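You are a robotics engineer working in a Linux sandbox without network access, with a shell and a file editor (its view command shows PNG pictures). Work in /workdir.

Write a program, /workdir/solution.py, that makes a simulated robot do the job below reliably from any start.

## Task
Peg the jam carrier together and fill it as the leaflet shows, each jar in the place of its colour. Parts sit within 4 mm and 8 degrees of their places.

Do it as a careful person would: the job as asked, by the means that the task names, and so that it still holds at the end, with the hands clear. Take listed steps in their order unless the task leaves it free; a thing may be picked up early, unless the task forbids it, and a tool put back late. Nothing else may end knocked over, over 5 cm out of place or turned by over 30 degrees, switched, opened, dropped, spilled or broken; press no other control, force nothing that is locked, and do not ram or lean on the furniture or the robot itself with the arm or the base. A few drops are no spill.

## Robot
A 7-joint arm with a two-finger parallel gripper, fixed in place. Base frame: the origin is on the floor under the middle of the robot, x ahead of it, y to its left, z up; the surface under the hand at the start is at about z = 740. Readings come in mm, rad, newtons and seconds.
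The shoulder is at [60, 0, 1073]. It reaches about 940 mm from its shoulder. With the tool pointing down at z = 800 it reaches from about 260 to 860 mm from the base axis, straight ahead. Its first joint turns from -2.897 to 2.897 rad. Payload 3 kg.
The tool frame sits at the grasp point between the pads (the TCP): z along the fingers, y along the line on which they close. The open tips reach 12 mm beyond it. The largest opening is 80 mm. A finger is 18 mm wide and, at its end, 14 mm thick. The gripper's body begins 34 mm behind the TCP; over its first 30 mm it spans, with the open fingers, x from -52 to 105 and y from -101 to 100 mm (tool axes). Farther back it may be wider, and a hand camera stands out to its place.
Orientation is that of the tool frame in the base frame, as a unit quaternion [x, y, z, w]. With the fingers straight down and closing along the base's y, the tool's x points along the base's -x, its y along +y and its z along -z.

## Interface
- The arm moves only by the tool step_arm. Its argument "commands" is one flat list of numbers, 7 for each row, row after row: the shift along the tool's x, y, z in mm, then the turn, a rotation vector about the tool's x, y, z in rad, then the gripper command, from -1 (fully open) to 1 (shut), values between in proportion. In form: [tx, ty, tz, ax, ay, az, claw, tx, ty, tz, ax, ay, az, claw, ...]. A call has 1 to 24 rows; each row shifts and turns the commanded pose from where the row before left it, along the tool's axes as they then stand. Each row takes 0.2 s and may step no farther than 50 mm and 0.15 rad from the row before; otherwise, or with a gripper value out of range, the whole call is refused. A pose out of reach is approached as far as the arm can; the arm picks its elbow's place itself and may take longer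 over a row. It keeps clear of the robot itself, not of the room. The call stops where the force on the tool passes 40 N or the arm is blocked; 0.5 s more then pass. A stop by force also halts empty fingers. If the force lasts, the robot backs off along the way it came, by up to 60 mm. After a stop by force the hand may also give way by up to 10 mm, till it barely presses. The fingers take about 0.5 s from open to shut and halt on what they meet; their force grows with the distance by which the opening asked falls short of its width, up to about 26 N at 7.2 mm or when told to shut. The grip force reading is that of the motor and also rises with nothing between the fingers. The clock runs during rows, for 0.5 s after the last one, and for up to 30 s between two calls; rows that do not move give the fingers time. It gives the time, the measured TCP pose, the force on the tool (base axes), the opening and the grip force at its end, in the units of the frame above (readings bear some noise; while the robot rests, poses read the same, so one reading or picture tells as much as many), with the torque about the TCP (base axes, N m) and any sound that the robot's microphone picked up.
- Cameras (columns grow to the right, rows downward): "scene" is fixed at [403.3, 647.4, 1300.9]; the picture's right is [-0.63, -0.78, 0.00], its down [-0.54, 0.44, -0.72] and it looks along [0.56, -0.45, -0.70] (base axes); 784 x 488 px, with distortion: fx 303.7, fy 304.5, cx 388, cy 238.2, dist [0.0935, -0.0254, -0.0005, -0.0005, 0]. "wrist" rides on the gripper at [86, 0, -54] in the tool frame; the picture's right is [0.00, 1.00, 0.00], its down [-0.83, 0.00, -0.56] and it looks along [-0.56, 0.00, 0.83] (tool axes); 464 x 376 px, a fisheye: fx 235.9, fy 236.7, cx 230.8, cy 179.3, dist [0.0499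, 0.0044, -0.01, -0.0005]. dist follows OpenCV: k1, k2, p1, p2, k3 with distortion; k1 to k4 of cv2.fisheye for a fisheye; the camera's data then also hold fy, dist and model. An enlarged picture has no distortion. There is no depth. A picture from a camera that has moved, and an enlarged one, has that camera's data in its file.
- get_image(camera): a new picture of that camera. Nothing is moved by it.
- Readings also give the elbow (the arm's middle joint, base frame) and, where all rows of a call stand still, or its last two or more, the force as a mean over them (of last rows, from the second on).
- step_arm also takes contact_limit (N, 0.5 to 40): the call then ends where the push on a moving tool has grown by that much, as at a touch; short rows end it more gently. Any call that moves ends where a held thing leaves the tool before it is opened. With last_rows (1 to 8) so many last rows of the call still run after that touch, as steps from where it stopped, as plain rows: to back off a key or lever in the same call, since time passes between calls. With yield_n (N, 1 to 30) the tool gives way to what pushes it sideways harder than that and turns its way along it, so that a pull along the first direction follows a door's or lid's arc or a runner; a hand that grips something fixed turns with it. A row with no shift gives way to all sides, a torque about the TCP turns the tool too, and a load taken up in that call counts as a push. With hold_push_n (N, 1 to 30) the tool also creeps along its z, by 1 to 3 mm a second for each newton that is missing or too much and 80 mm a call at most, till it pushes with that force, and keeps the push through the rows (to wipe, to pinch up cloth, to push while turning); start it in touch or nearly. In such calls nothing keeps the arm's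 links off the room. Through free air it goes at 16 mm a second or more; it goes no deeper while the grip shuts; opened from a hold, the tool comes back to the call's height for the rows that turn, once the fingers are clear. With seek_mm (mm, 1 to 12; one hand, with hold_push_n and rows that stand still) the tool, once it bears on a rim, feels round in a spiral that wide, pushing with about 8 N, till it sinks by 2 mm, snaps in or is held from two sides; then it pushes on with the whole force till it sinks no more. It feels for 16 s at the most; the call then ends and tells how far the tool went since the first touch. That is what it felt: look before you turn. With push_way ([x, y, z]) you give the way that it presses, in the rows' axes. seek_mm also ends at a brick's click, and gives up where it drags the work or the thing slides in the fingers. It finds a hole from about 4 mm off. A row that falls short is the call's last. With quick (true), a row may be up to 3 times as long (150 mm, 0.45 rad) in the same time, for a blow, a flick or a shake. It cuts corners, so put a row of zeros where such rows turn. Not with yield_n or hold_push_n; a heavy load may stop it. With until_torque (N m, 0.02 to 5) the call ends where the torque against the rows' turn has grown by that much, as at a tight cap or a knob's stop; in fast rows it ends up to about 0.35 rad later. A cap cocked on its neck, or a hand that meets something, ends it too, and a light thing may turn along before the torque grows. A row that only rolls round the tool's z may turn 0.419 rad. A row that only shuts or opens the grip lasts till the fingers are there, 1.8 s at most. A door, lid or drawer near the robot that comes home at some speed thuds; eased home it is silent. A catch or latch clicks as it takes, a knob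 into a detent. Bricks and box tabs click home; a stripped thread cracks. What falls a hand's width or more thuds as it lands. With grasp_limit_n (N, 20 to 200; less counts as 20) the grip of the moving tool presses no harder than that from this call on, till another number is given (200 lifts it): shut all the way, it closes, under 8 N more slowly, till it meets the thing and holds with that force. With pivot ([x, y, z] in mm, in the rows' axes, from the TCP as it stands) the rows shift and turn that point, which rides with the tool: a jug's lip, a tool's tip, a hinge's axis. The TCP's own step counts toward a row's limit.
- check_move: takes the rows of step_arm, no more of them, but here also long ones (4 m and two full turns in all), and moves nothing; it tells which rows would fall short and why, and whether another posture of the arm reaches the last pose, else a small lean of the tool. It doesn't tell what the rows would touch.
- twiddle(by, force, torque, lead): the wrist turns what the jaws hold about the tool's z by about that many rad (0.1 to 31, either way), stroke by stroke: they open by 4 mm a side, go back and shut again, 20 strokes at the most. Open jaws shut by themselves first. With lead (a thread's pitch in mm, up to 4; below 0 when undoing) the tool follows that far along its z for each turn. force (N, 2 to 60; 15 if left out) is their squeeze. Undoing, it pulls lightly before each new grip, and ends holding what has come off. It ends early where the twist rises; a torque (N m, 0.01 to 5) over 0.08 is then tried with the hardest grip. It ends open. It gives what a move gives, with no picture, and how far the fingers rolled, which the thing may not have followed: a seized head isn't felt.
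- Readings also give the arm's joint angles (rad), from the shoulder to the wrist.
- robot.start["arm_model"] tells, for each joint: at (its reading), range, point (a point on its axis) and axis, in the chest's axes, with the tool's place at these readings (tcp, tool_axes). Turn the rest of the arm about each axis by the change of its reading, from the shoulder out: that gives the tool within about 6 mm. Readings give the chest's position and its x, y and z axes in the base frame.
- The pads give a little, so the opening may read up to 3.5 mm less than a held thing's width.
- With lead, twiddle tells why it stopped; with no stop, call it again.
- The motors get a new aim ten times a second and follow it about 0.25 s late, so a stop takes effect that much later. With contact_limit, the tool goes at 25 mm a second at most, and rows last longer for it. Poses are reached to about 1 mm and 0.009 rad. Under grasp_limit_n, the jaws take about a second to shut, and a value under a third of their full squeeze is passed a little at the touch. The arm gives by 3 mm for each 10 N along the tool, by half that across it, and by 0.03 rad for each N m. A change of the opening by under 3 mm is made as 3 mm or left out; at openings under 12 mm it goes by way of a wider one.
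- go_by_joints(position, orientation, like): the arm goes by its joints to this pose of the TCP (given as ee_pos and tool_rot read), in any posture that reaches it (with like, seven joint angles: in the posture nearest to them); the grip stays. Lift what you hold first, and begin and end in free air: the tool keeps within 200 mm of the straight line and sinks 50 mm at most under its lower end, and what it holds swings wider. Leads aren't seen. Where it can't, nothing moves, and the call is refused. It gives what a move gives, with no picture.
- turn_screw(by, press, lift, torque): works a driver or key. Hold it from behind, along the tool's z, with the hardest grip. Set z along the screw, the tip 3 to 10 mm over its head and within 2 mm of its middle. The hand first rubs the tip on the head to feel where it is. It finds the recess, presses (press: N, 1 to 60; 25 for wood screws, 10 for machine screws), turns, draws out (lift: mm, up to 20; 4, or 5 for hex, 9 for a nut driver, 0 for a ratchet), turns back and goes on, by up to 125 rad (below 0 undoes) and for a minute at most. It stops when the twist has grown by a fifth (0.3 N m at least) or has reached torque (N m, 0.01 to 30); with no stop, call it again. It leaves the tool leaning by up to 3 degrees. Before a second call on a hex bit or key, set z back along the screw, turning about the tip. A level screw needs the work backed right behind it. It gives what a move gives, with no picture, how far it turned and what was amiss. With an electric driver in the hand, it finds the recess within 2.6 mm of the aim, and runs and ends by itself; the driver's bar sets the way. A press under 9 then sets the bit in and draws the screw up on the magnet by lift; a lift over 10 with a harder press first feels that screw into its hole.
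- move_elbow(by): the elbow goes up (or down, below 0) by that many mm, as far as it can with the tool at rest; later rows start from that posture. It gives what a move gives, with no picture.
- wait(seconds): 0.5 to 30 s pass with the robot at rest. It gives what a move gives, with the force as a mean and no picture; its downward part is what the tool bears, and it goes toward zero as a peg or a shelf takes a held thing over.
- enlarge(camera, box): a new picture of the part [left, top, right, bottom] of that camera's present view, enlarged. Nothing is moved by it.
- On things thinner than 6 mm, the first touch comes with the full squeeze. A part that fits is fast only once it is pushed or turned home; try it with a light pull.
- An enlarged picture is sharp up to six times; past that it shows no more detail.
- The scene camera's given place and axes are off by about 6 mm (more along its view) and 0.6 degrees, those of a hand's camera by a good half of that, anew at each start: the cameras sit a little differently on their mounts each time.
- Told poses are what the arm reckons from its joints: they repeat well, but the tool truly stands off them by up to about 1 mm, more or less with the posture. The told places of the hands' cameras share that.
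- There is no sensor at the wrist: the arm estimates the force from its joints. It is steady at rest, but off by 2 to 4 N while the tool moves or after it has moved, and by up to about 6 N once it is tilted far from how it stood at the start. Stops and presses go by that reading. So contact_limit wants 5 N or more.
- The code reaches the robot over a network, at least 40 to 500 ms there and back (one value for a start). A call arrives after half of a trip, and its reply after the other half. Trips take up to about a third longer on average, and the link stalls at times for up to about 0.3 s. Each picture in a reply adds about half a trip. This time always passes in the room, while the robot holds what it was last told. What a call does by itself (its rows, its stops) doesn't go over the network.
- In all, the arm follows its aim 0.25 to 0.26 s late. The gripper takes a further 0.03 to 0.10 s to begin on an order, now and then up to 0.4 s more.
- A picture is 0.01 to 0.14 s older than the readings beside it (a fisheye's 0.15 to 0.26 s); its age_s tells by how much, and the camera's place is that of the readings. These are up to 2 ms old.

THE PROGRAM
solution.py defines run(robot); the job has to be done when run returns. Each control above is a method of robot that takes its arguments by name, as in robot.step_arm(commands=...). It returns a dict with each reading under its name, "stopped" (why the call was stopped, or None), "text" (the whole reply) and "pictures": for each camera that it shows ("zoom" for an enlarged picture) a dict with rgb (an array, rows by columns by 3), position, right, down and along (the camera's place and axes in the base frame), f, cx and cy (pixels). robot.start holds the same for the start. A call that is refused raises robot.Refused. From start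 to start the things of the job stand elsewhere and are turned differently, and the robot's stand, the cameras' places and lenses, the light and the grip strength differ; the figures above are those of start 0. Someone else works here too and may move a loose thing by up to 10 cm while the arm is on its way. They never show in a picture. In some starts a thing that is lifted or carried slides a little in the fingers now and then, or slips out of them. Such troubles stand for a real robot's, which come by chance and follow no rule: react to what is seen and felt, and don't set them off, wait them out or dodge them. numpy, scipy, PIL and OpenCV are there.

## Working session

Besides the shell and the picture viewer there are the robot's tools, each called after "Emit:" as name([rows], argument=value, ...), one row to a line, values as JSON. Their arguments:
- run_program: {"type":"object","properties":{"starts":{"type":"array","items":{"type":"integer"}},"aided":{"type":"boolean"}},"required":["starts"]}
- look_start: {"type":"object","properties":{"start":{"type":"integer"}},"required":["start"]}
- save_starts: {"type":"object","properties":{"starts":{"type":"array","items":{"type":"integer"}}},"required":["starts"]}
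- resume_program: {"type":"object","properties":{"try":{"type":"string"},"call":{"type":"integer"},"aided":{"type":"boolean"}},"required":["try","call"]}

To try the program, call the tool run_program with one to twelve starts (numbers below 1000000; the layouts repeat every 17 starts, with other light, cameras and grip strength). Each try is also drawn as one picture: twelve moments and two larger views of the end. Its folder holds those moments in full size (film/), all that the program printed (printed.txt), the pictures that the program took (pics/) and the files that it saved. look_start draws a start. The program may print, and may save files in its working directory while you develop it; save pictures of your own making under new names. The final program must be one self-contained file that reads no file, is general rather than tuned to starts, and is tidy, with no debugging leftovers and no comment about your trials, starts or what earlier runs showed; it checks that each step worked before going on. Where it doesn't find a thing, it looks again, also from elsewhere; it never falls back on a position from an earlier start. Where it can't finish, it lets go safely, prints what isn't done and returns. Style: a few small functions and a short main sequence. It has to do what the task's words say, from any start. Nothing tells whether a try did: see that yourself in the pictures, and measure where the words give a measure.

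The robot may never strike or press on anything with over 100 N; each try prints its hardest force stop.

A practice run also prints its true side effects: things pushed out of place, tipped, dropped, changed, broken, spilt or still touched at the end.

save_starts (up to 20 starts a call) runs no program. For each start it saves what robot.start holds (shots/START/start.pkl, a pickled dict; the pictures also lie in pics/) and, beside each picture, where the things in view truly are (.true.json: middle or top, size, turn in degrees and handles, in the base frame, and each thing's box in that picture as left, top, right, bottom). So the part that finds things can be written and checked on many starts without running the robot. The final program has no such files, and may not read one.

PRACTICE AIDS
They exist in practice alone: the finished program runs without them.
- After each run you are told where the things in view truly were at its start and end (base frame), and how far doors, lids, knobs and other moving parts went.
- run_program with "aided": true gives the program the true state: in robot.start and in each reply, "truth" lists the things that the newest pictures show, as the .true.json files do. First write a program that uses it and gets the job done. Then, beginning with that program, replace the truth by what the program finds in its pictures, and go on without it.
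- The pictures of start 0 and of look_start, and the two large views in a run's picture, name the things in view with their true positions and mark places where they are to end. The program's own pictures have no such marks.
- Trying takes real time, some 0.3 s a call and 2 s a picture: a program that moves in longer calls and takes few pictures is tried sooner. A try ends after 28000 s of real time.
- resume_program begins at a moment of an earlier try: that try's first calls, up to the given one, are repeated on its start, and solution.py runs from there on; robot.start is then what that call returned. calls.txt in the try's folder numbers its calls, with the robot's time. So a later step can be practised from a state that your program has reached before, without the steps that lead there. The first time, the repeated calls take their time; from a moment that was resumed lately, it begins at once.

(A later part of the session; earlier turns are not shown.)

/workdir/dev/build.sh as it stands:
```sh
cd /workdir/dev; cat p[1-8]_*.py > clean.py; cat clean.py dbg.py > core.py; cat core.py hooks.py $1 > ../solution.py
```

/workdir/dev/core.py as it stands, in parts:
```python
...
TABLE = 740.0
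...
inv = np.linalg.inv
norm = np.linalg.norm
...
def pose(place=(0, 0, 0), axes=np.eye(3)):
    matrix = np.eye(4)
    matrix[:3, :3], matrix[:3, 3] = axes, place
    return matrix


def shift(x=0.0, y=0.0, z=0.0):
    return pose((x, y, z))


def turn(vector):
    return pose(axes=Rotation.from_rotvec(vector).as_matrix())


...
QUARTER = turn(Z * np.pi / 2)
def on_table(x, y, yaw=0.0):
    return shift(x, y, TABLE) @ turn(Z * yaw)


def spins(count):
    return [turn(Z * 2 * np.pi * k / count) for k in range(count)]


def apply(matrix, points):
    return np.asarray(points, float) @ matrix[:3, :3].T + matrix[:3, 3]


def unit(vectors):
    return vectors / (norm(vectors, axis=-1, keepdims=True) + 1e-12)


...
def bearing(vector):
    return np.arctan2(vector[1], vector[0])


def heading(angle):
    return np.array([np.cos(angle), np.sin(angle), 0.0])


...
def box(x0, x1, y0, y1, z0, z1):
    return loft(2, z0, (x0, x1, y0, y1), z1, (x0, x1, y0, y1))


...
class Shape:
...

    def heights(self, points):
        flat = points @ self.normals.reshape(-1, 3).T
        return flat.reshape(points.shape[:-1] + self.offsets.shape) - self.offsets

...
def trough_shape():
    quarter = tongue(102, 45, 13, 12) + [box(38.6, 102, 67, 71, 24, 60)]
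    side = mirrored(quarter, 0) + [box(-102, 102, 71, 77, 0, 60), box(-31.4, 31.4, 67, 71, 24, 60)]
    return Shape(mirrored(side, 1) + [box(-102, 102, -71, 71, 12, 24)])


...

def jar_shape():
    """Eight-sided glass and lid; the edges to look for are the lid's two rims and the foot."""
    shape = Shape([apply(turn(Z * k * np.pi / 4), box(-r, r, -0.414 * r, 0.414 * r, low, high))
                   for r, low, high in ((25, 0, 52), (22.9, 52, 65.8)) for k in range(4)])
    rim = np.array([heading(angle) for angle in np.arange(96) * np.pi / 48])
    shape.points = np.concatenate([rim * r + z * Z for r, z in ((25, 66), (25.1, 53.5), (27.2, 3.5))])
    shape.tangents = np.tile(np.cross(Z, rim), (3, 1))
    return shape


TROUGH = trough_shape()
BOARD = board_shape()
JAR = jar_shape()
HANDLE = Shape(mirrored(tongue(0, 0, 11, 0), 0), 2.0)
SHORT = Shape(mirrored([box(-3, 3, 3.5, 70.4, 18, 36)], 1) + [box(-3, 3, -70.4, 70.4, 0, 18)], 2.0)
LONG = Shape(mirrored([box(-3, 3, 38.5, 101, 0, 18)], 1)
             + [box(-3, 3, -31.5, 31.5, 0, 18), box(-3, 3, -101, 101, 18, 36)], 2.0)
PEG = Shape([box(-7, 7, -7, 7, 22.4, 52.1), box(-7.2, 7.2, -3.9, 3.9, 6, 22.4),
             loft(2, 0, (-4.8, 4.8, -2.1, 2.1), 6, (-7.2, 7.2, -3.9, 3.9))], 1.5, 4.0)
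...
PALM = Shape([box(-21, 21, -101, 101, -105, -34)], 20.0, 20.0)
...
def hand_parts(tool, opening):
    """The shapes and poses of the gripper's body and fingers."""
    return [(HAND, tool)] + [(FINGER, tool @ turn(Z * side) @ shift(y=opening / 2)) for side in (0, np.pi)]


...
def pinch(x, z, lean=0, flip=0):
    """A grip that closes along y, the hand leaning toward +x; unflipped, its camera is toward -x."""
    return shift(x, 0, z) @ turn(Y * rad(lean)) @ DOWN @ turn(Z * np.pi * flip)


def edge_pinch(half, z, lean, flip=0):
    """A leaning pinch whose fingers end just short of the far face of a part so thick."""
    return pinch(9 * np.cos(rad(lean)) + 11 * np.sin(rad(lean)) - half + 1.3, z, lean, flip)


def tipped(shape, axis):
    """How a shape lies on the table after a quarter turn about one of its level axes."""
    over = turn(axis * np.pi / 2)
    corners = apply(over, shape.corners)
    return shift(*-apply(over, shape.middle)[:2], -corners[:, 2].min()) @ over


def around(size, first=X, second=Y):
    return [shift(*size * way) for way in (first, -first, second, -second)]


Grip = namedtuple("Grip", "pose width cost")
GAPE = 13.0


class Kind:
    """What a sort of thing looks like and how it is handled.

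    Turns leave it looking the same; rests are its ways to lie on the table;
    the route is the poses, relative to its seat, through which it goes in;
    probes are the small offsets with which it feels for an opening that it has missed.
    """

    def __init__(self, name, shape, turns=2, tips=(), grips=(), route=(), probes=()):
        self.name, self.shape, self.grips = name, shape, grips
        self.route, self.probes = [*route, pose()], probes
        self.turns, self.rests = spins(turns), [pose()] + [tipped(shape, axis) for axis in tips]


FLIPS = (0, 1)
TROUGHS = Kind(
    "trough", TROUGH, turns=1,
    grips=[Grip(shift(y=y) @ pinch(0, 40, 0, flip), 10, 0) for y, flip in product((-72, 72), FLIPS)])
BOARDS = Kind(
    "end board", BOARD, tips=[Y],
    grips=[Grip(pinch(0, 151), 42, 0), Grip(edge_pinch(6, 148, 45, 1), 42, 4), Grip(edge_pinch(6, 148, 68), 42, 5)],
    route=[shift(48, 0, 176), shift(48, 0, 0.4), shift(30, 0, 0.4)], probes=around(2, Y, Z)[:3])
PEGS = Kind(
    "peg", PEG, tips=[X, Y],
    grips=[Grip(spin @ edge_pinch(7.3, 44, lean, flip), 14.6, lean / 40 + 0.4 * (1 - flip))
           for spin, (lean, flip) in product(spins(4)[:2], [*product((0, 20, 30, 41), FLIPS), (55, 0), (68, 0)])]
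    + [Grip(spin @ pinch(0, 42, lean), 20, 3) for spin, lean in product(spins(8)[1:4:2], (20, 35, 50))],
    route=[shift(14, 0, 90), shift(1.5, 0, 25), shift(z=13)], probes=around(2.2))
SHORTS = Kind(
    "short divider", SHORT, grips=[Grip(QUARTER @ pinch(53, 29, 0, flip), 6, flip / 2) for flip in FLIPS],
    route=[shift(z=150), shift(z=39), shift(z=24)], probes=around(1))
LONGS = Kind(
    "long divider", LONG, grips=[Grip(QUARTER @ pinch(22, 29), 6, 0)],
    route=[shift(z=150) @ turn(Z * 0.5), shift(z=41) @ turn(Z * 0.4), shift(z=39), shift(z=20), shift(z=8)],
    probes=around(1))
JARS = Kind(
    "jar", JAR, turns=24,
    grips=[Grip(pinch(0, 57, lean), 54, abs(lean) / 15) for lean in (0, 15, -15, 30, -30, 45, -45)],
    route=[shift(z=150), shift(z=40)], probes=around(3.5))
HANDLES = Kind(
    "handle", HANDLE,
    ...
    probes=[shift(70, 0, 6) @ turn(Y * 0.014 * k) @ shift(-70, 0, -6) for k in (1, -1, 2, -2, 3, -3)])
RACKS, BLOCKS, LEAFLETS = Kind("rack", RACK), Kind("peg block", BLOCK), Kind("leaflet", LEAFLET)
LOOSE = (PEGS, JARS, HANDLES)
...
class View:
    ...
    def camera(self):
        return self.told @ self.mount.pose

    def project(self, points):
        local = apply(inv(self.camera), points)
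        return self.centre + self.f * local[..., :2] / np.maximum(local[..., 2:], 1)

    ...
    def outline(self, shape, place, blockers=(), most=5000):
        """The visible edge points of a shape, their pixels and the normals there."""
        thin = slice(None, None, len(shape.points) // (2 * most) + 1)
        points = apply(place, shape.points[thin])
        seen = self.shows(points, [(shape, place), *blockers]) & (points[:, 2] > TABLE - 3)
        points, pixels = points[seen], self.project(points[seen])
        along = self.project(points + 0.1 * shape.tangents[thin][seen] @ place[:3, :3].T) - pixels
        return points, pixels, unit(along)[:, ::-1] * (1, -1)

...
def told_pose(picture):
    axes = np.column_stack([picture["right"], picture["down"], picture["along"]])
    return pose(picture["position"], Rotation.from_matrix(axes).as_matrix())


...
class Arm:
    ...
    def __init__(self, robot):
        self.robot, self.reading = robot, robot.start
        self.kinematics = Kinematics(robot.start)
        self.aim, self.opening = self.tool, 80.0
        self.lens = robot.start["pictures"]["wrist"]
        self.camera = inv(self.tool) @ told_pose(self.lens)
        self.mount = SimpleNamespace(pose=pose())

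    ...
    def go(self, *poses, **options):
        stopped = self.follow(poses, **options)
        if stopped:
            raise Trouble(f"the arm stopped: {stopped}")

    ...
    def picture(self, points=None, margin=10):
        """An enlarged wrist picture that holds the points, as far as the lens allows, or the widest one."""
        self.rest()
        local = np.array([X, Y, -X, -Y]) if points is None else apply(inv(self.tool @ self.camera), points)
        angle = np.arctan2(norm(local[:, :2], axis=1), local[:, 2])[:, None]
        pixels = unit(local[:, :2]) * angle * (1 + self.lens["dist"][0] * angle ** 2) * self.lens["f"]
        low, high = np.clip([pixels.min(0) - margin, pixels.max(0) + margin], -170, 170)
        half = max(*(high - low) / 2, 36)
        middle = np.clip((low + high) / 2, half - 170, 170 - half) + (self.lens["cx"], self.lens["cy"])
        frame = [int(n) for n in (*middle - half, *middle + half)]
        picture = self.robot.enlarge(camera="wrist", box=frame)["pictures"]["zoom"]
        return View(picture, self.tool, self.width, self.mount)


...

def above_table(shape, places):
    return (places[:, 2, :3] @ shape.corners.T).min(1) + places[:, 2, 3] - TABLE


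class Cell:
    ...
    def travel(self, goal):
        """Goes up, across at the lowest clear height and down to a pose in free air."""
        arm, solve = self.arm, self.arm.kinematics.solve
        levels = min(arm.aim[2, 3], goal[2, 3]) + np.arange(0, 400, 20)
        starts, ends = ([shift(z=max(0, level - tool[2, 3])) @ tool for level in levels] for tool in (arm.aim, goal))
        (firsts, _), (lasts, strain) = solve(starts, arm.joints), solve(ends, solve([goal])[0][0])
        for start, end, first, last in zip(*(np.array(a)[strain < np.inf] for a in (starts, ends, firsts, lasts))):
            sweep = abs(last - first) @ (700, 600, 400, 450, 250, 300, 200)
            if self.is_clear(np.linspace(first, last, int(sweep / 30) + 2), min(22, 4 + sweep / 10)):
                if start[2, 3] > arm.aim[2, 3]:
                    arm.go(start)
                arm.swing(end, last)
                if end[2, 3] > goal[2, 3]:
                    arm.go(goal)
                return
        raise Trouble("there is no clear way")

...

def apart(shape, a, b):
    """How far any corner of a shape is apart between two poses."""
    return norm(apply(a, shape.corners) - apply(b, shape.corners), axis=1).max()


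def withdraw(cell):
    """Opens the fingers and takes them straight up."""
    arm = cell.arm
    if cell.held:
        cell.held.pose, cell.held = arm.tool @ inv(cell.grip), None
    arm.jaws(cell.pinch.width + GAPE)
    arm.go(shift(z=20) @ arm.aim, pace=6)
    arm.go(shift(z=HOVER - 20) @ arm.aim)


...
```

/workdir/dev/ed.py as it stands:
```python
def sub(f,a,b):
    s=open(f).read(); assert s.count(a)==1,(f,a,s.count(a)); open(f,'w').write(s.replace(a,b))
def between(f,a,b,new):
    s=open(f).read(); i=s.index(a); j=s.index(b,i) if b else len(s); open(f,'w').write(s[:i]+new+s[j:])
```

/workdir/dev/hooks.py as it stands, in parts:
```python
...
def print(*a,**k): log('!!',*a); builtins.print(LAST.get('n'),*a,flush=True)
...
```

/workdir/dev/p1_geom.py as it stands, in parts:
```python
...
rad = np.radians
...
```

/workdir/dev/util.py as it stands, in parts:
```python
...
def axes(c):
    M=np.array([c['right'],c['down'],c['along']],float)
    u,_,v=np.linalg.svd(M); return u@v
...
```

View /tmp/a.jpg

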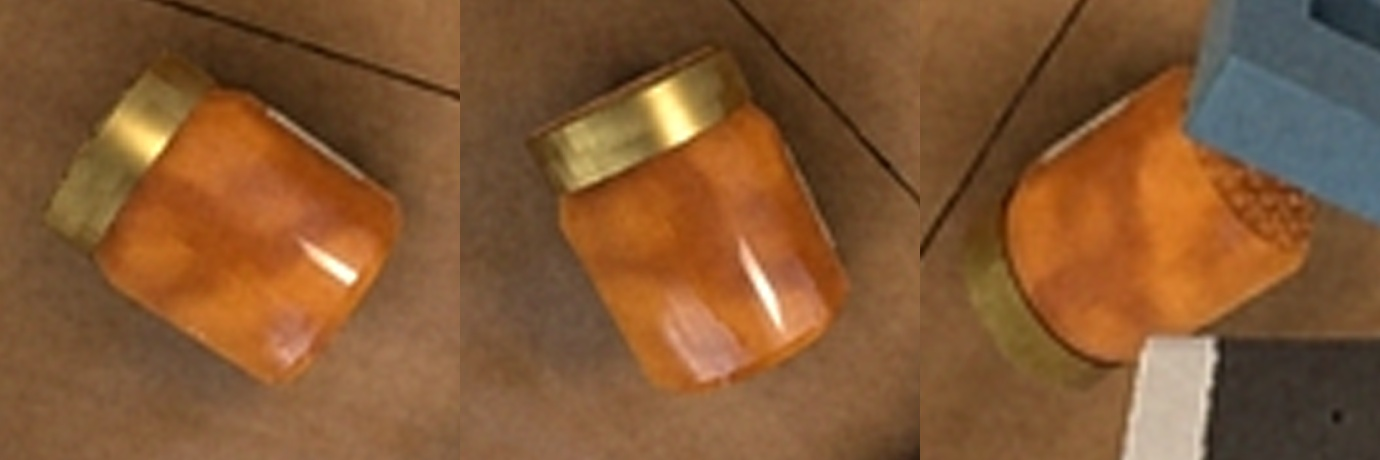

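```bash
cd /workdir/dev; export OMP_NUM_THREADS=1 OPENBLAS_NUM_THREADS=1
cat > /tmp/e.py <<'E'
from ed import *
f='p1_geom.py'
sub(f,'''    def heights(self, points):''','''    def edges(self, eye):
        """The points that may show as edges from an eye, and their directions."""
        return self.points, self.tangents

    def heights(self, points):''')
between(f,'def jar_shape():','TROUGH = trough_shape()','''class Jar(Shape):
    """Eight-sided to keep clear of; round to look at, with a lid's two rims, a soft foot and straight sides."""
    RIM = np.array([heading(angle) for angle in np.arange(96) * np.pi / 48])
    SIDE = [(27.2, z) for z in np.arange(7, 45, 2.0)] + [(25.1, z) for z in np.arange(55, 65, 2.0)]

    def __init__(self):
        super().__init__([apply(turn(Z * k * np.pi / 4), box(-r, r, -0.414 * r, 0.414 * r, low, high))
                          for r, low, high in ((25, 1, 52), (22.9, 52, 65.8)) for k in range(4)])
        self.points, self.tangents = self.edges(1e4 * (X + Z))

    def edges(self, eye):
        rim, around, ring = self.RIM, np.cross(Z, self.RIM), self.RIM * 23.3 + 4.4 * Z
        outward = unit(np.cross(around, ring - eye))
        foot = ring + 4 * outward * np.sign((outward * (rim - Z)).sum(1))[:, None]
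        sides = [heading(bearing(eye) + way * np.arccos(r / max(r, norm(eye[:2])))) * r + z * Z
                 for r, z in self.SIDE for way in (1, -1)]
        return (np.vstack([rim * 25 + 66 * Z, rim * 25.1 + 53.5 * Z, foot, sides]),
                np.vstack([around, around, around, [Z] * len(sides)]))


''')
sub(f,'JAR = jar_shape()','JAR = Jar()')
between(f,'def tipped(shape, axis):','def around(','''def tipped(shape, axis):
    """How a shape lies on the table after a quarter turn about one of its level axes."""
    over = turn(axis * np.pi / 2)
    lowest = apply(over, np.vstack([shape.corners, shape.points]))[:, 2].min()
    return shift(*-apply(over, shape.middle)[:2], -lowest) @ over


def righting_grips(half):
    """Grips by which a divider that lies flat is stood on its end, and from there on its foot."""
    by_edges = [shift(0, half - 22, 18) @ turn(Y * np.pi / 2) @ QUARTER @ edge_pinch(3, 0, 90 - lean, flip)
                for lean, flip in product((0, 25, 35), FLIPS)]
    return [Grip(grip, 36, 4) for grip in by_edges] + [Grip(QUARTER @ pinch(half - 16, 25, 45), 6, 4)]


''')
between(f,'class Kind:','RACKS, BLOCKS, LEAFLETS','''class Kind:
    """What a sort of thing looks like and how it is handled.

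    Turns leave it looking the same; rests are its ways to lie on the table, the handiest first;
    the route is the poses, relative to its seat, through which it goes in;
    probes are the small offsets with which it feels for an opening that it has missed;
    play is how far, along each axis, it can lie off its seat.
    """

    def __init__(self, name, shape, turns=2, tips=(), grips=(), route=(), probes=(), play=(0.5, 0.5, 8)):
        self.name, self.shape, self.grips = name, shape, grips
        self.route, self.probes, self.play = [*route, pose()], probes, np.array(play)
        self.turns, self.rests = spins(turns), [pose()] + [tipped(shape, axis) for axis in tips]


TROUGHS = Kind(
    "trough", TROUGH, turns=1,
    grips=[Grip(shift(y=y) @ pinch(0, 40, 0, flip), 10, 0) for y, flip in product((-72, 72), FLIPS)])
BOARDS = Kind(
    "end board", BOARD, tips=[Y],
    grips=[Grip(pinch(0, 151), 42, 0), Grip(edge_pinch(6, 148, 45, 1), 42, 4), Grip(edge_pinch(6, 148, 68), 42, 5),
           Grip(edge_pinch(6, 112, 90), 42, 6)],
    route=[shift(48, 0, 176), shift(48, 0, 0.4), shift(30, 0, 0.4)], probes=around(2, Y, Z)[:3], play=(8, 0.5, 0.5))
PEGS = Kind(
    "peg", PEG, tips=[X, Y],
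    grips=[Grip(spin @ edge_pinch(7.3, 44, lean, flip), 14.6, lean / 40 + 0.4 * (1 - flip))
           for spin in spins(4)[:2] for lean, flip in [*product((0, 20, 30, 41, 90), FLIPS), (55, 0), (68, 0)]]
    + [Grip(spin @ pinch(0, 42, lean), 20, 3) for spin, lean in product(spins(8)[1:4:2], (20, 35, 50))],
    route=[shift(14, 0, 90), shift(1.5, 0, 25), shift(z=13)], probes=around(2.2))
SHORTS = Kind(
    "short divider", SHORT, tips=[X, Y],
    grips=[Grip(QUARTER @ pinch(53, 29, 0, flip), 6, flip / 2) for flip in FLIPS] + righting_grips(70.4),
    route=[shift(z=150), shift(z=39), shift(z=24)], probes=around(1))
LONGS = Kind(
    "long divider", LONG, tips=[X, Y], grips=[Grip(QUARTER @ pinch(22, 29), 6, 0)] + righting_grips(101),
    route=[shift(z=150) @ turn(Z * 0.5), shift(z=41) @ turn(Z * 0.4), shift(z=39), shift(z=20), shift(z=8)],
    probes=around(1))
JARS = Kind(
    "jar", JAR, turns=24, tips=[Y],
    grips=[Grip(pinch(0, 57, lean), 54, abs(lean) / 15) for lean in (0, 15, -15, 30, -30, 45, -45, 60)]
    + [Grip(shift(8) @ pinch(0, 30, 90, flip), 54, 5) for flip in FLIPS],
    route=[shift(z=100), shift(z=40)], probes=around(3.5), play=(8, 8, 0.5))
HANDLES = Kind(
    "handle", HANDLE, tips=[X],
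    grips=[Grip(pinch(130, 13.6, 8, 1), 22, 0)]
    + [Grip(pinch(x, 13.5 + min(lean, 30) / 11, lean, flip), 22, lean / 30) for x in (70, 0)
       for lean, flip in ((0, 0), (0, 1), (15, 0), (30, 0), (45, 0))]
    + [Grip(shift(z=6) @ turn(X * -np.pi / 2) @ pinch(x, 5, lean), 12, 3) for x, lean in product((0, 70), (0, 25))],
    route=[shift(272, 0, 45), shift(265), shift(140), shift(49)], play=(8, 0.5, 0.5))
''')
sub(f,'GAPE = 13.0\n','GAPE = 13.0\nFLIPS = (0, 1)\n')

f='p2_view.py'
sub(f,'''        thin = slice(None, None, len(shape.points) // (2 * most) + 1)
        points = apply(place, shape.points[thin])
''','''        points, tangents = shape.edges(apply(inv(place), self.camera[:3, 3]))
        thin = slice(None, None, len(points) // (2 * most) + 1)
        points, tangents = apply(place, points[thin]), tangents[thin] @ place[:3, :3].T
''')
sub(f,"self.project(points + 0.1 * shape.tangents[thin][seen] @ place[:3, :3].T)","self.project(points + 0.1 * tangents[seen])")

f='p3_arm.py'
between(f,'        low, high = np.clip([pixels.min(0)','        frame = [int','''        pixels += (self.lens["cx"], self.lens["cy"])
        low, high = np.clip([pixels.min(0) - margin, pixels.max(0) + margin], 2, self.frame - 2)
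        half = np.clip(max(high - low) / 2, 36, 170)
        middle = np.clip((low + high) / 2, half + 2, self.frame - half - 2)
''')
sub(f,'''        self.camera = inv(self.tool) @ told_pose(self.lens)
''','''        self.frame = np.array(self.lens["rgb"].shape[1::-1])
        self.camera = inv(self.tool) @ told_pose(self.lens)
''')
sub(f,'''        frame = [int(n) for n in (*middle - half, *middle + half)]
        picture = self.robot.enlarge(camera="wrist", box=frame)["pictures"]["zoom"]
''','''        part = [int(n) for n in (*middle - half, *middle + half)]
        picture = self.robot.enlarge(camera="wrist", box=part)["pictures"]["zoom"]
''')

f='p4_cell.py'
sub(f,'''        levels = min(arm.aim''','''        if apart(PALM, arm.aim, goal) < 15:
            return arm.go(goal, pace=5, contact_limit=12)
        levels = min(arm.aim''')
sub(f,'''                    arm.go(goal)
''','''                    arm.go(goal, pace=16)
''')
sub(f,'''def above_table(''','''def apart(shape, a, b):
    """How far any corner of a shape is apart between two poses."""
    return norm(apply(a, shape.corners) - apply(b, shape.corners), axis=1).max()


def above_table(''')
between('p8_main.py','def apart(','def withdraw','')
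E
python3 /tmp/e.py; sh build.sh; cat > t23.py <<'E'
import core; from core import *
for k in (SHORTS,LONGS,JARS,HANDLES,BOARDS):
    for r,rest in enumerate(k.rests):
        P=on_table(0,0)@rest; out=[]
        for g in k.grips:
            best=None
            for s in k.turns:
                T=P@s@g.pose; h=min(above_table(sh,pl[None])[0] for sh,pl in hand_parts(T,g.width+GAPE))
                if best is None or h>best[0]: best=(h,np.degrees(np.arccos(np.clip(-T[2,2],-1,1))),T[2,3]-TABLE)
            out.append('%.1f/%d/%d'%best if best[0]>0 else '-')
        print(k.name,r,'%.1f'%rest[2,3],*out)
print([apply(g.pose,[0,0,0]).round(1) for g in SHORTS.grips])
E
python3 t23.py
```

```text
short divider 0 0.0 18.0/0/29 18.0/0/29
long divider 0 0.0 18.0/0/29
jar 0 0.0 46.0/0/57 44.0/15/57 44.0/15/57 43.0/29/57 40.8/29/57 42.9/45/57 10.3/45/57
handle 0 0.0 1.3/15/14 1.3/23/14 2.5/0/13 2.5/0/13 1.9/15/14 2.2/29/16 2.1/45/16 2.5/0/13 2.5/0/13 1.9/15/14 2.2/29/16 2.1/45/16
end board 0 0.0 140.0/0/151 101.3/45/148 115.9/68/148
end board 1 6.0 - 1.3/44/15 1.3/21/14
[array([ 0., 53., 29.]), array([ 0., 53., 29.])]Traceback (most recent call last):
  File "/tmp/e.py", line 1, in <module>
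    from ed import *
ModuleNotFoundError: No module named 'ed'
```

```bash
cd /workdir/dev; export OMP_NUM_THREADS=1 OPENBLAS_NUM_THREADS=1; cat > env.sh <<'E'
cd /workdir/dev; export OMP_NUM_THREADS=1 OPENBLAS_NUM_THREADS=1 PYTHONPATH=/workdir/dev
E
. ./env.sh; python3 /tmp/e.py && sh build.sh && python3 t23.py
```

```text
Traceback (most recent call last):
  File "/workdir/dev/t23.py", line 1, in <module>
    import core; from core import *
    ^^^^^^^^^^^
  File "/workdir/dev/core.py", line 11, in <module>
    import cv2
ModuleNotFoundError: No module named 'cv2'
```

```bash
cd /workdir/dev; cat > env.sh <<'E'
cd /workdir/dev; export OMP_NUM_THREADS=1 OPENBLAS_NUM_THREADS=1 PYTHONPATH=$PYTHONPATH:/workdir/dev
E
. ./env.sh; python3 t23.py
```

```text
short divider 0 0.0 18.0/0/29 18.0/0/29 - - - - - - 10.9/45/25
short divider 1 70.4 11.4/89/123 67.4/89/123 117.1/0/128 117.1/0/128 117.1/24/130 117.1/24/130 104.7/35/131 117.1/35/131 78.1/44/124
short divider 2 3.0 - - - - - - - - -
long divider 0 0.0 18.0/0/29 - - - - - - 10.9/45/25
long divider 1 101.0 23.0/89/79 178.3/0/189 178.3/0/189 178.3/24/192 178.3/24/192 165.9/35/192 178.3/35/192 139.3/44/186
long divider 2 3.0 - - - - - - - -
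jar 0 0.0 46.0/0/57 44.0/15/57 44.0/15/57 43.0/29/57 40.8/29/57 42.9/45/57 10.3/45/57 33.5/59/57 - -
jar 1 26.1 - - - - 2.6/59/26 - 12.0/44/26 10.0/29/26 23.1/0/34 23.1/0/34
handle 0 0.0 1.5/8/13 2.5/0/13 2.5/0/13 1.9/15/14 2.2/29/16 2.1/45/16 2.5/0/13 2.5/0/13 1.9/15/14 2.2/29/16 2.1/45/16 - - - -
handle 1 11.0 - - - - - - - - - - - 5.0/0/16 2.2/24/16 5.0/0/16 2.2/24/16
end board 0 0.0 140.0/0/151 101.3/45/148 115.9/68/148 56.0/89/112
end board 1 6.0 - 1.3/44/15 1.3/21/14 1.3/0/12
[array([ 0., 53., 29.]), array([ 0., 53., 29.]), array([ 0. , 57.7, 18. ]), array([ 0. , 57.7, 18. ]), array([ 0. , 60.5, 18. ]), array([ 0. , 60.5, 18. ]), array([ 0. , 60.9, 18. ]), array([ 0. , 60.9, 18. ]), array([ 0. , 54.4, 25. ])]
```

```bash
. /workdir/dev/env.sh
cat > /tmp/e.py <<'E'
from ed import *
f='p1_geom.py'
between(f,'def tipped(shape, axis):','def around(','''def low_pinch(x, floor, lean, flip=0):
    """A leaning pinch whose fingers end just above a level."""
    return pinch(x, floor + 9 * np.sin(rad(lean)) + 11 * np.cos(rad(lean)) + 1.5, lean, flip)


def tipped(shape, axis):
    """How a shape lies on the table after a quarter turn about one of its level axes."""
    over = turn(axis * np.pi / 2)
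    return shift(*-apply(over, shape.middle)[:2], -apply(over, shape.corners)[:, 2].min()) @ over


def righting_grips(half):
    """Grips by which a divider that lies flat is stood on its end, and from there on its foot."""
    flat = pose((0, 0, 18), np.column_stack([Y, Z, X]))
    return ([Grip(flat @ low_pinch(half - 20, -3, lean, flip), 36, 4) for lean, flip in product((0, 25, 35), FLIPS)]
            + [Grip(QUARTER @ pinch(half - 16, 25, 45), 6, 4)])


''')
sub(f,'apply(turn(Z * k * np.pi / 4), box(-r, r','apply(turn(Z * (k + 0.5) * np.pi / 4), box(-r, r')
between(f,'''    grips=[Grip(pinch(130, 13.6''','    route=[shift(272','''    grips=[Grip(low_pinch(130, 0, 8, 1), 22, 0)]
    + [Grip(low_pinch(x, 0.6, lean, flip), 22, lean / 30) for x in (70, 0)
       for lean, flip in ((0, 0), (0, 1), (15, 0), (30, 0), (45, 0))]
    + [Grip(shift(z=6) @ turn(X * -np.pi / 2) @ low_pinch(x, -7, lean), 12, 3) for x, lean in product((0, 70), (0, 25))],
''')
E
python3 /tmp/e.py && sh build.sh && python3 t23.py | head -10; cat t15.py | head -60
```

```text
short divider 0 0.0 18.0/0/29 18.0/0/29 - - - - - - 10.9/45/25
short divider 1 70.4 11.4/89/123 67.4/89/123 8.8/90/120 64.8/90/120 38.7/65/120 91.8/65/120 55.4/55/120 102.9/55/120 78.1/44/124
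short divider 2 3.0 - - 1.5/0/12 1.5/0/12 1.5/24/15 1.5/24/15 1.5/34/15 - -
long divider 0 0.0 18.0/0/29 - - - - - - 10.9/45/25
long divider 1 101.0 23.0/89/79 70.0/90/182 126.0/90/182 99.9/65/182 153.0/65/182 116.6/55/182 164.1/55/182 139.3/44/186
long divider 2 3.0 - 1.5/0/12 1.5/0/12 1.5/24/15 1.5/24/15 1.5/34/15 - -
jar 0 0.0 46.0/0/57 44.0/15/57 44.0/15/57 43.0/29/57 40.8/29/57 42.9/45/57 10.3/45/57 33.5/59/57 - -
jar 1 27.1 - - - - 3.5/59/27 - 12.9/44/27 10.9/29/27 24.1/0/35 24.1/0/35
handle 0 0.0 1.5/8/13 2.1/0/13 2.1/0/13 2.1/15/15 2.1/29/16 2.1/45/16 2.1/0/13 2.1/0/13 2.1/15/15 2.1/29/16 2.1/45/16 - - - -
handle 1 11.0 - - - - - - - - - - - 5.5/0/16 5.5/24/19 5.5/0/16 5.5/24/19
import core
from data import *
K={k.name:k for k in (TROUGHS,BOARDS,JARS,HANDLES,RACKS,BLOCKS,LEAFLETS,SHORTS,LONGS,PEGS)}
def go(i):
    d=dataset(i); T=truth_things(d); cell=Cell(Fake(i)); L,cell.outline=pickle.load(open(f'surv{i}.pkl','rb')); log=[]; t0=time.time()
    for n,p,c,l in L:
        t=Thing(K[n],p); t.colour=c; t.lost=l; cell.things.append(t)
        if n=='peg' and not l and p[2,2]>.5: t.pose=min((u for u in T if u.kind is PEGS),key=lambda u:norm(u.middle-t.middle)).pose
    cell.carrier=cell.things[0]; cell.arm.aim=pose()
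    def locate(c,t):
        if t.lost: t.pose=max((u for u in T if u.kind is PEGS),key=lambda u:min(norm(u.middle[:2]-p[:2,3]) for n,p,_,l in L if not l)).pose; t.lost=False
    def pick(c,t,plan): c.held=t; c.grip=plan.grip.pose; log.append('%s%d:%.1f'%(t.kind.name[:2],[g is plan.grip for g in t.kind.grips].index(True),plan.cost))
    def put(c,p): log[-1]+='>(%d,%d°)'%(norm(p[:2,3]-c.held.pose[:2,3]),np.degrees(norm(rotvec(inv(p)@c.held.pose))))*1; c.held.pose=p; c.held=None
    def withdraw(c): c.held=None
    core.locate,core.pick,core.put_down,core.insert,core.withdraw,core.watch,core.seat_error=locate,pick,put,lambda c,s:0,withdraw,lambda c:0,lambda *a:0
    try:
        make_room(cell); log.append('|')
        for s in STEPS: install(cell,*s)
    except Trouble as t:
        log.append('FAIL '+str(t)); pickle.dump(([(t.kind.name,t.pose,t.colour,t.lost,t.shape) for t in cell.things],cell.outline,cell.site.pose if cell.site else None),open(f'/tmp/fail{i}.pkl','wb'))
    print(i,*log,round(time.time()-t0),flush=True)
for i in map(int,sys.argv[1:]): go(i)
```

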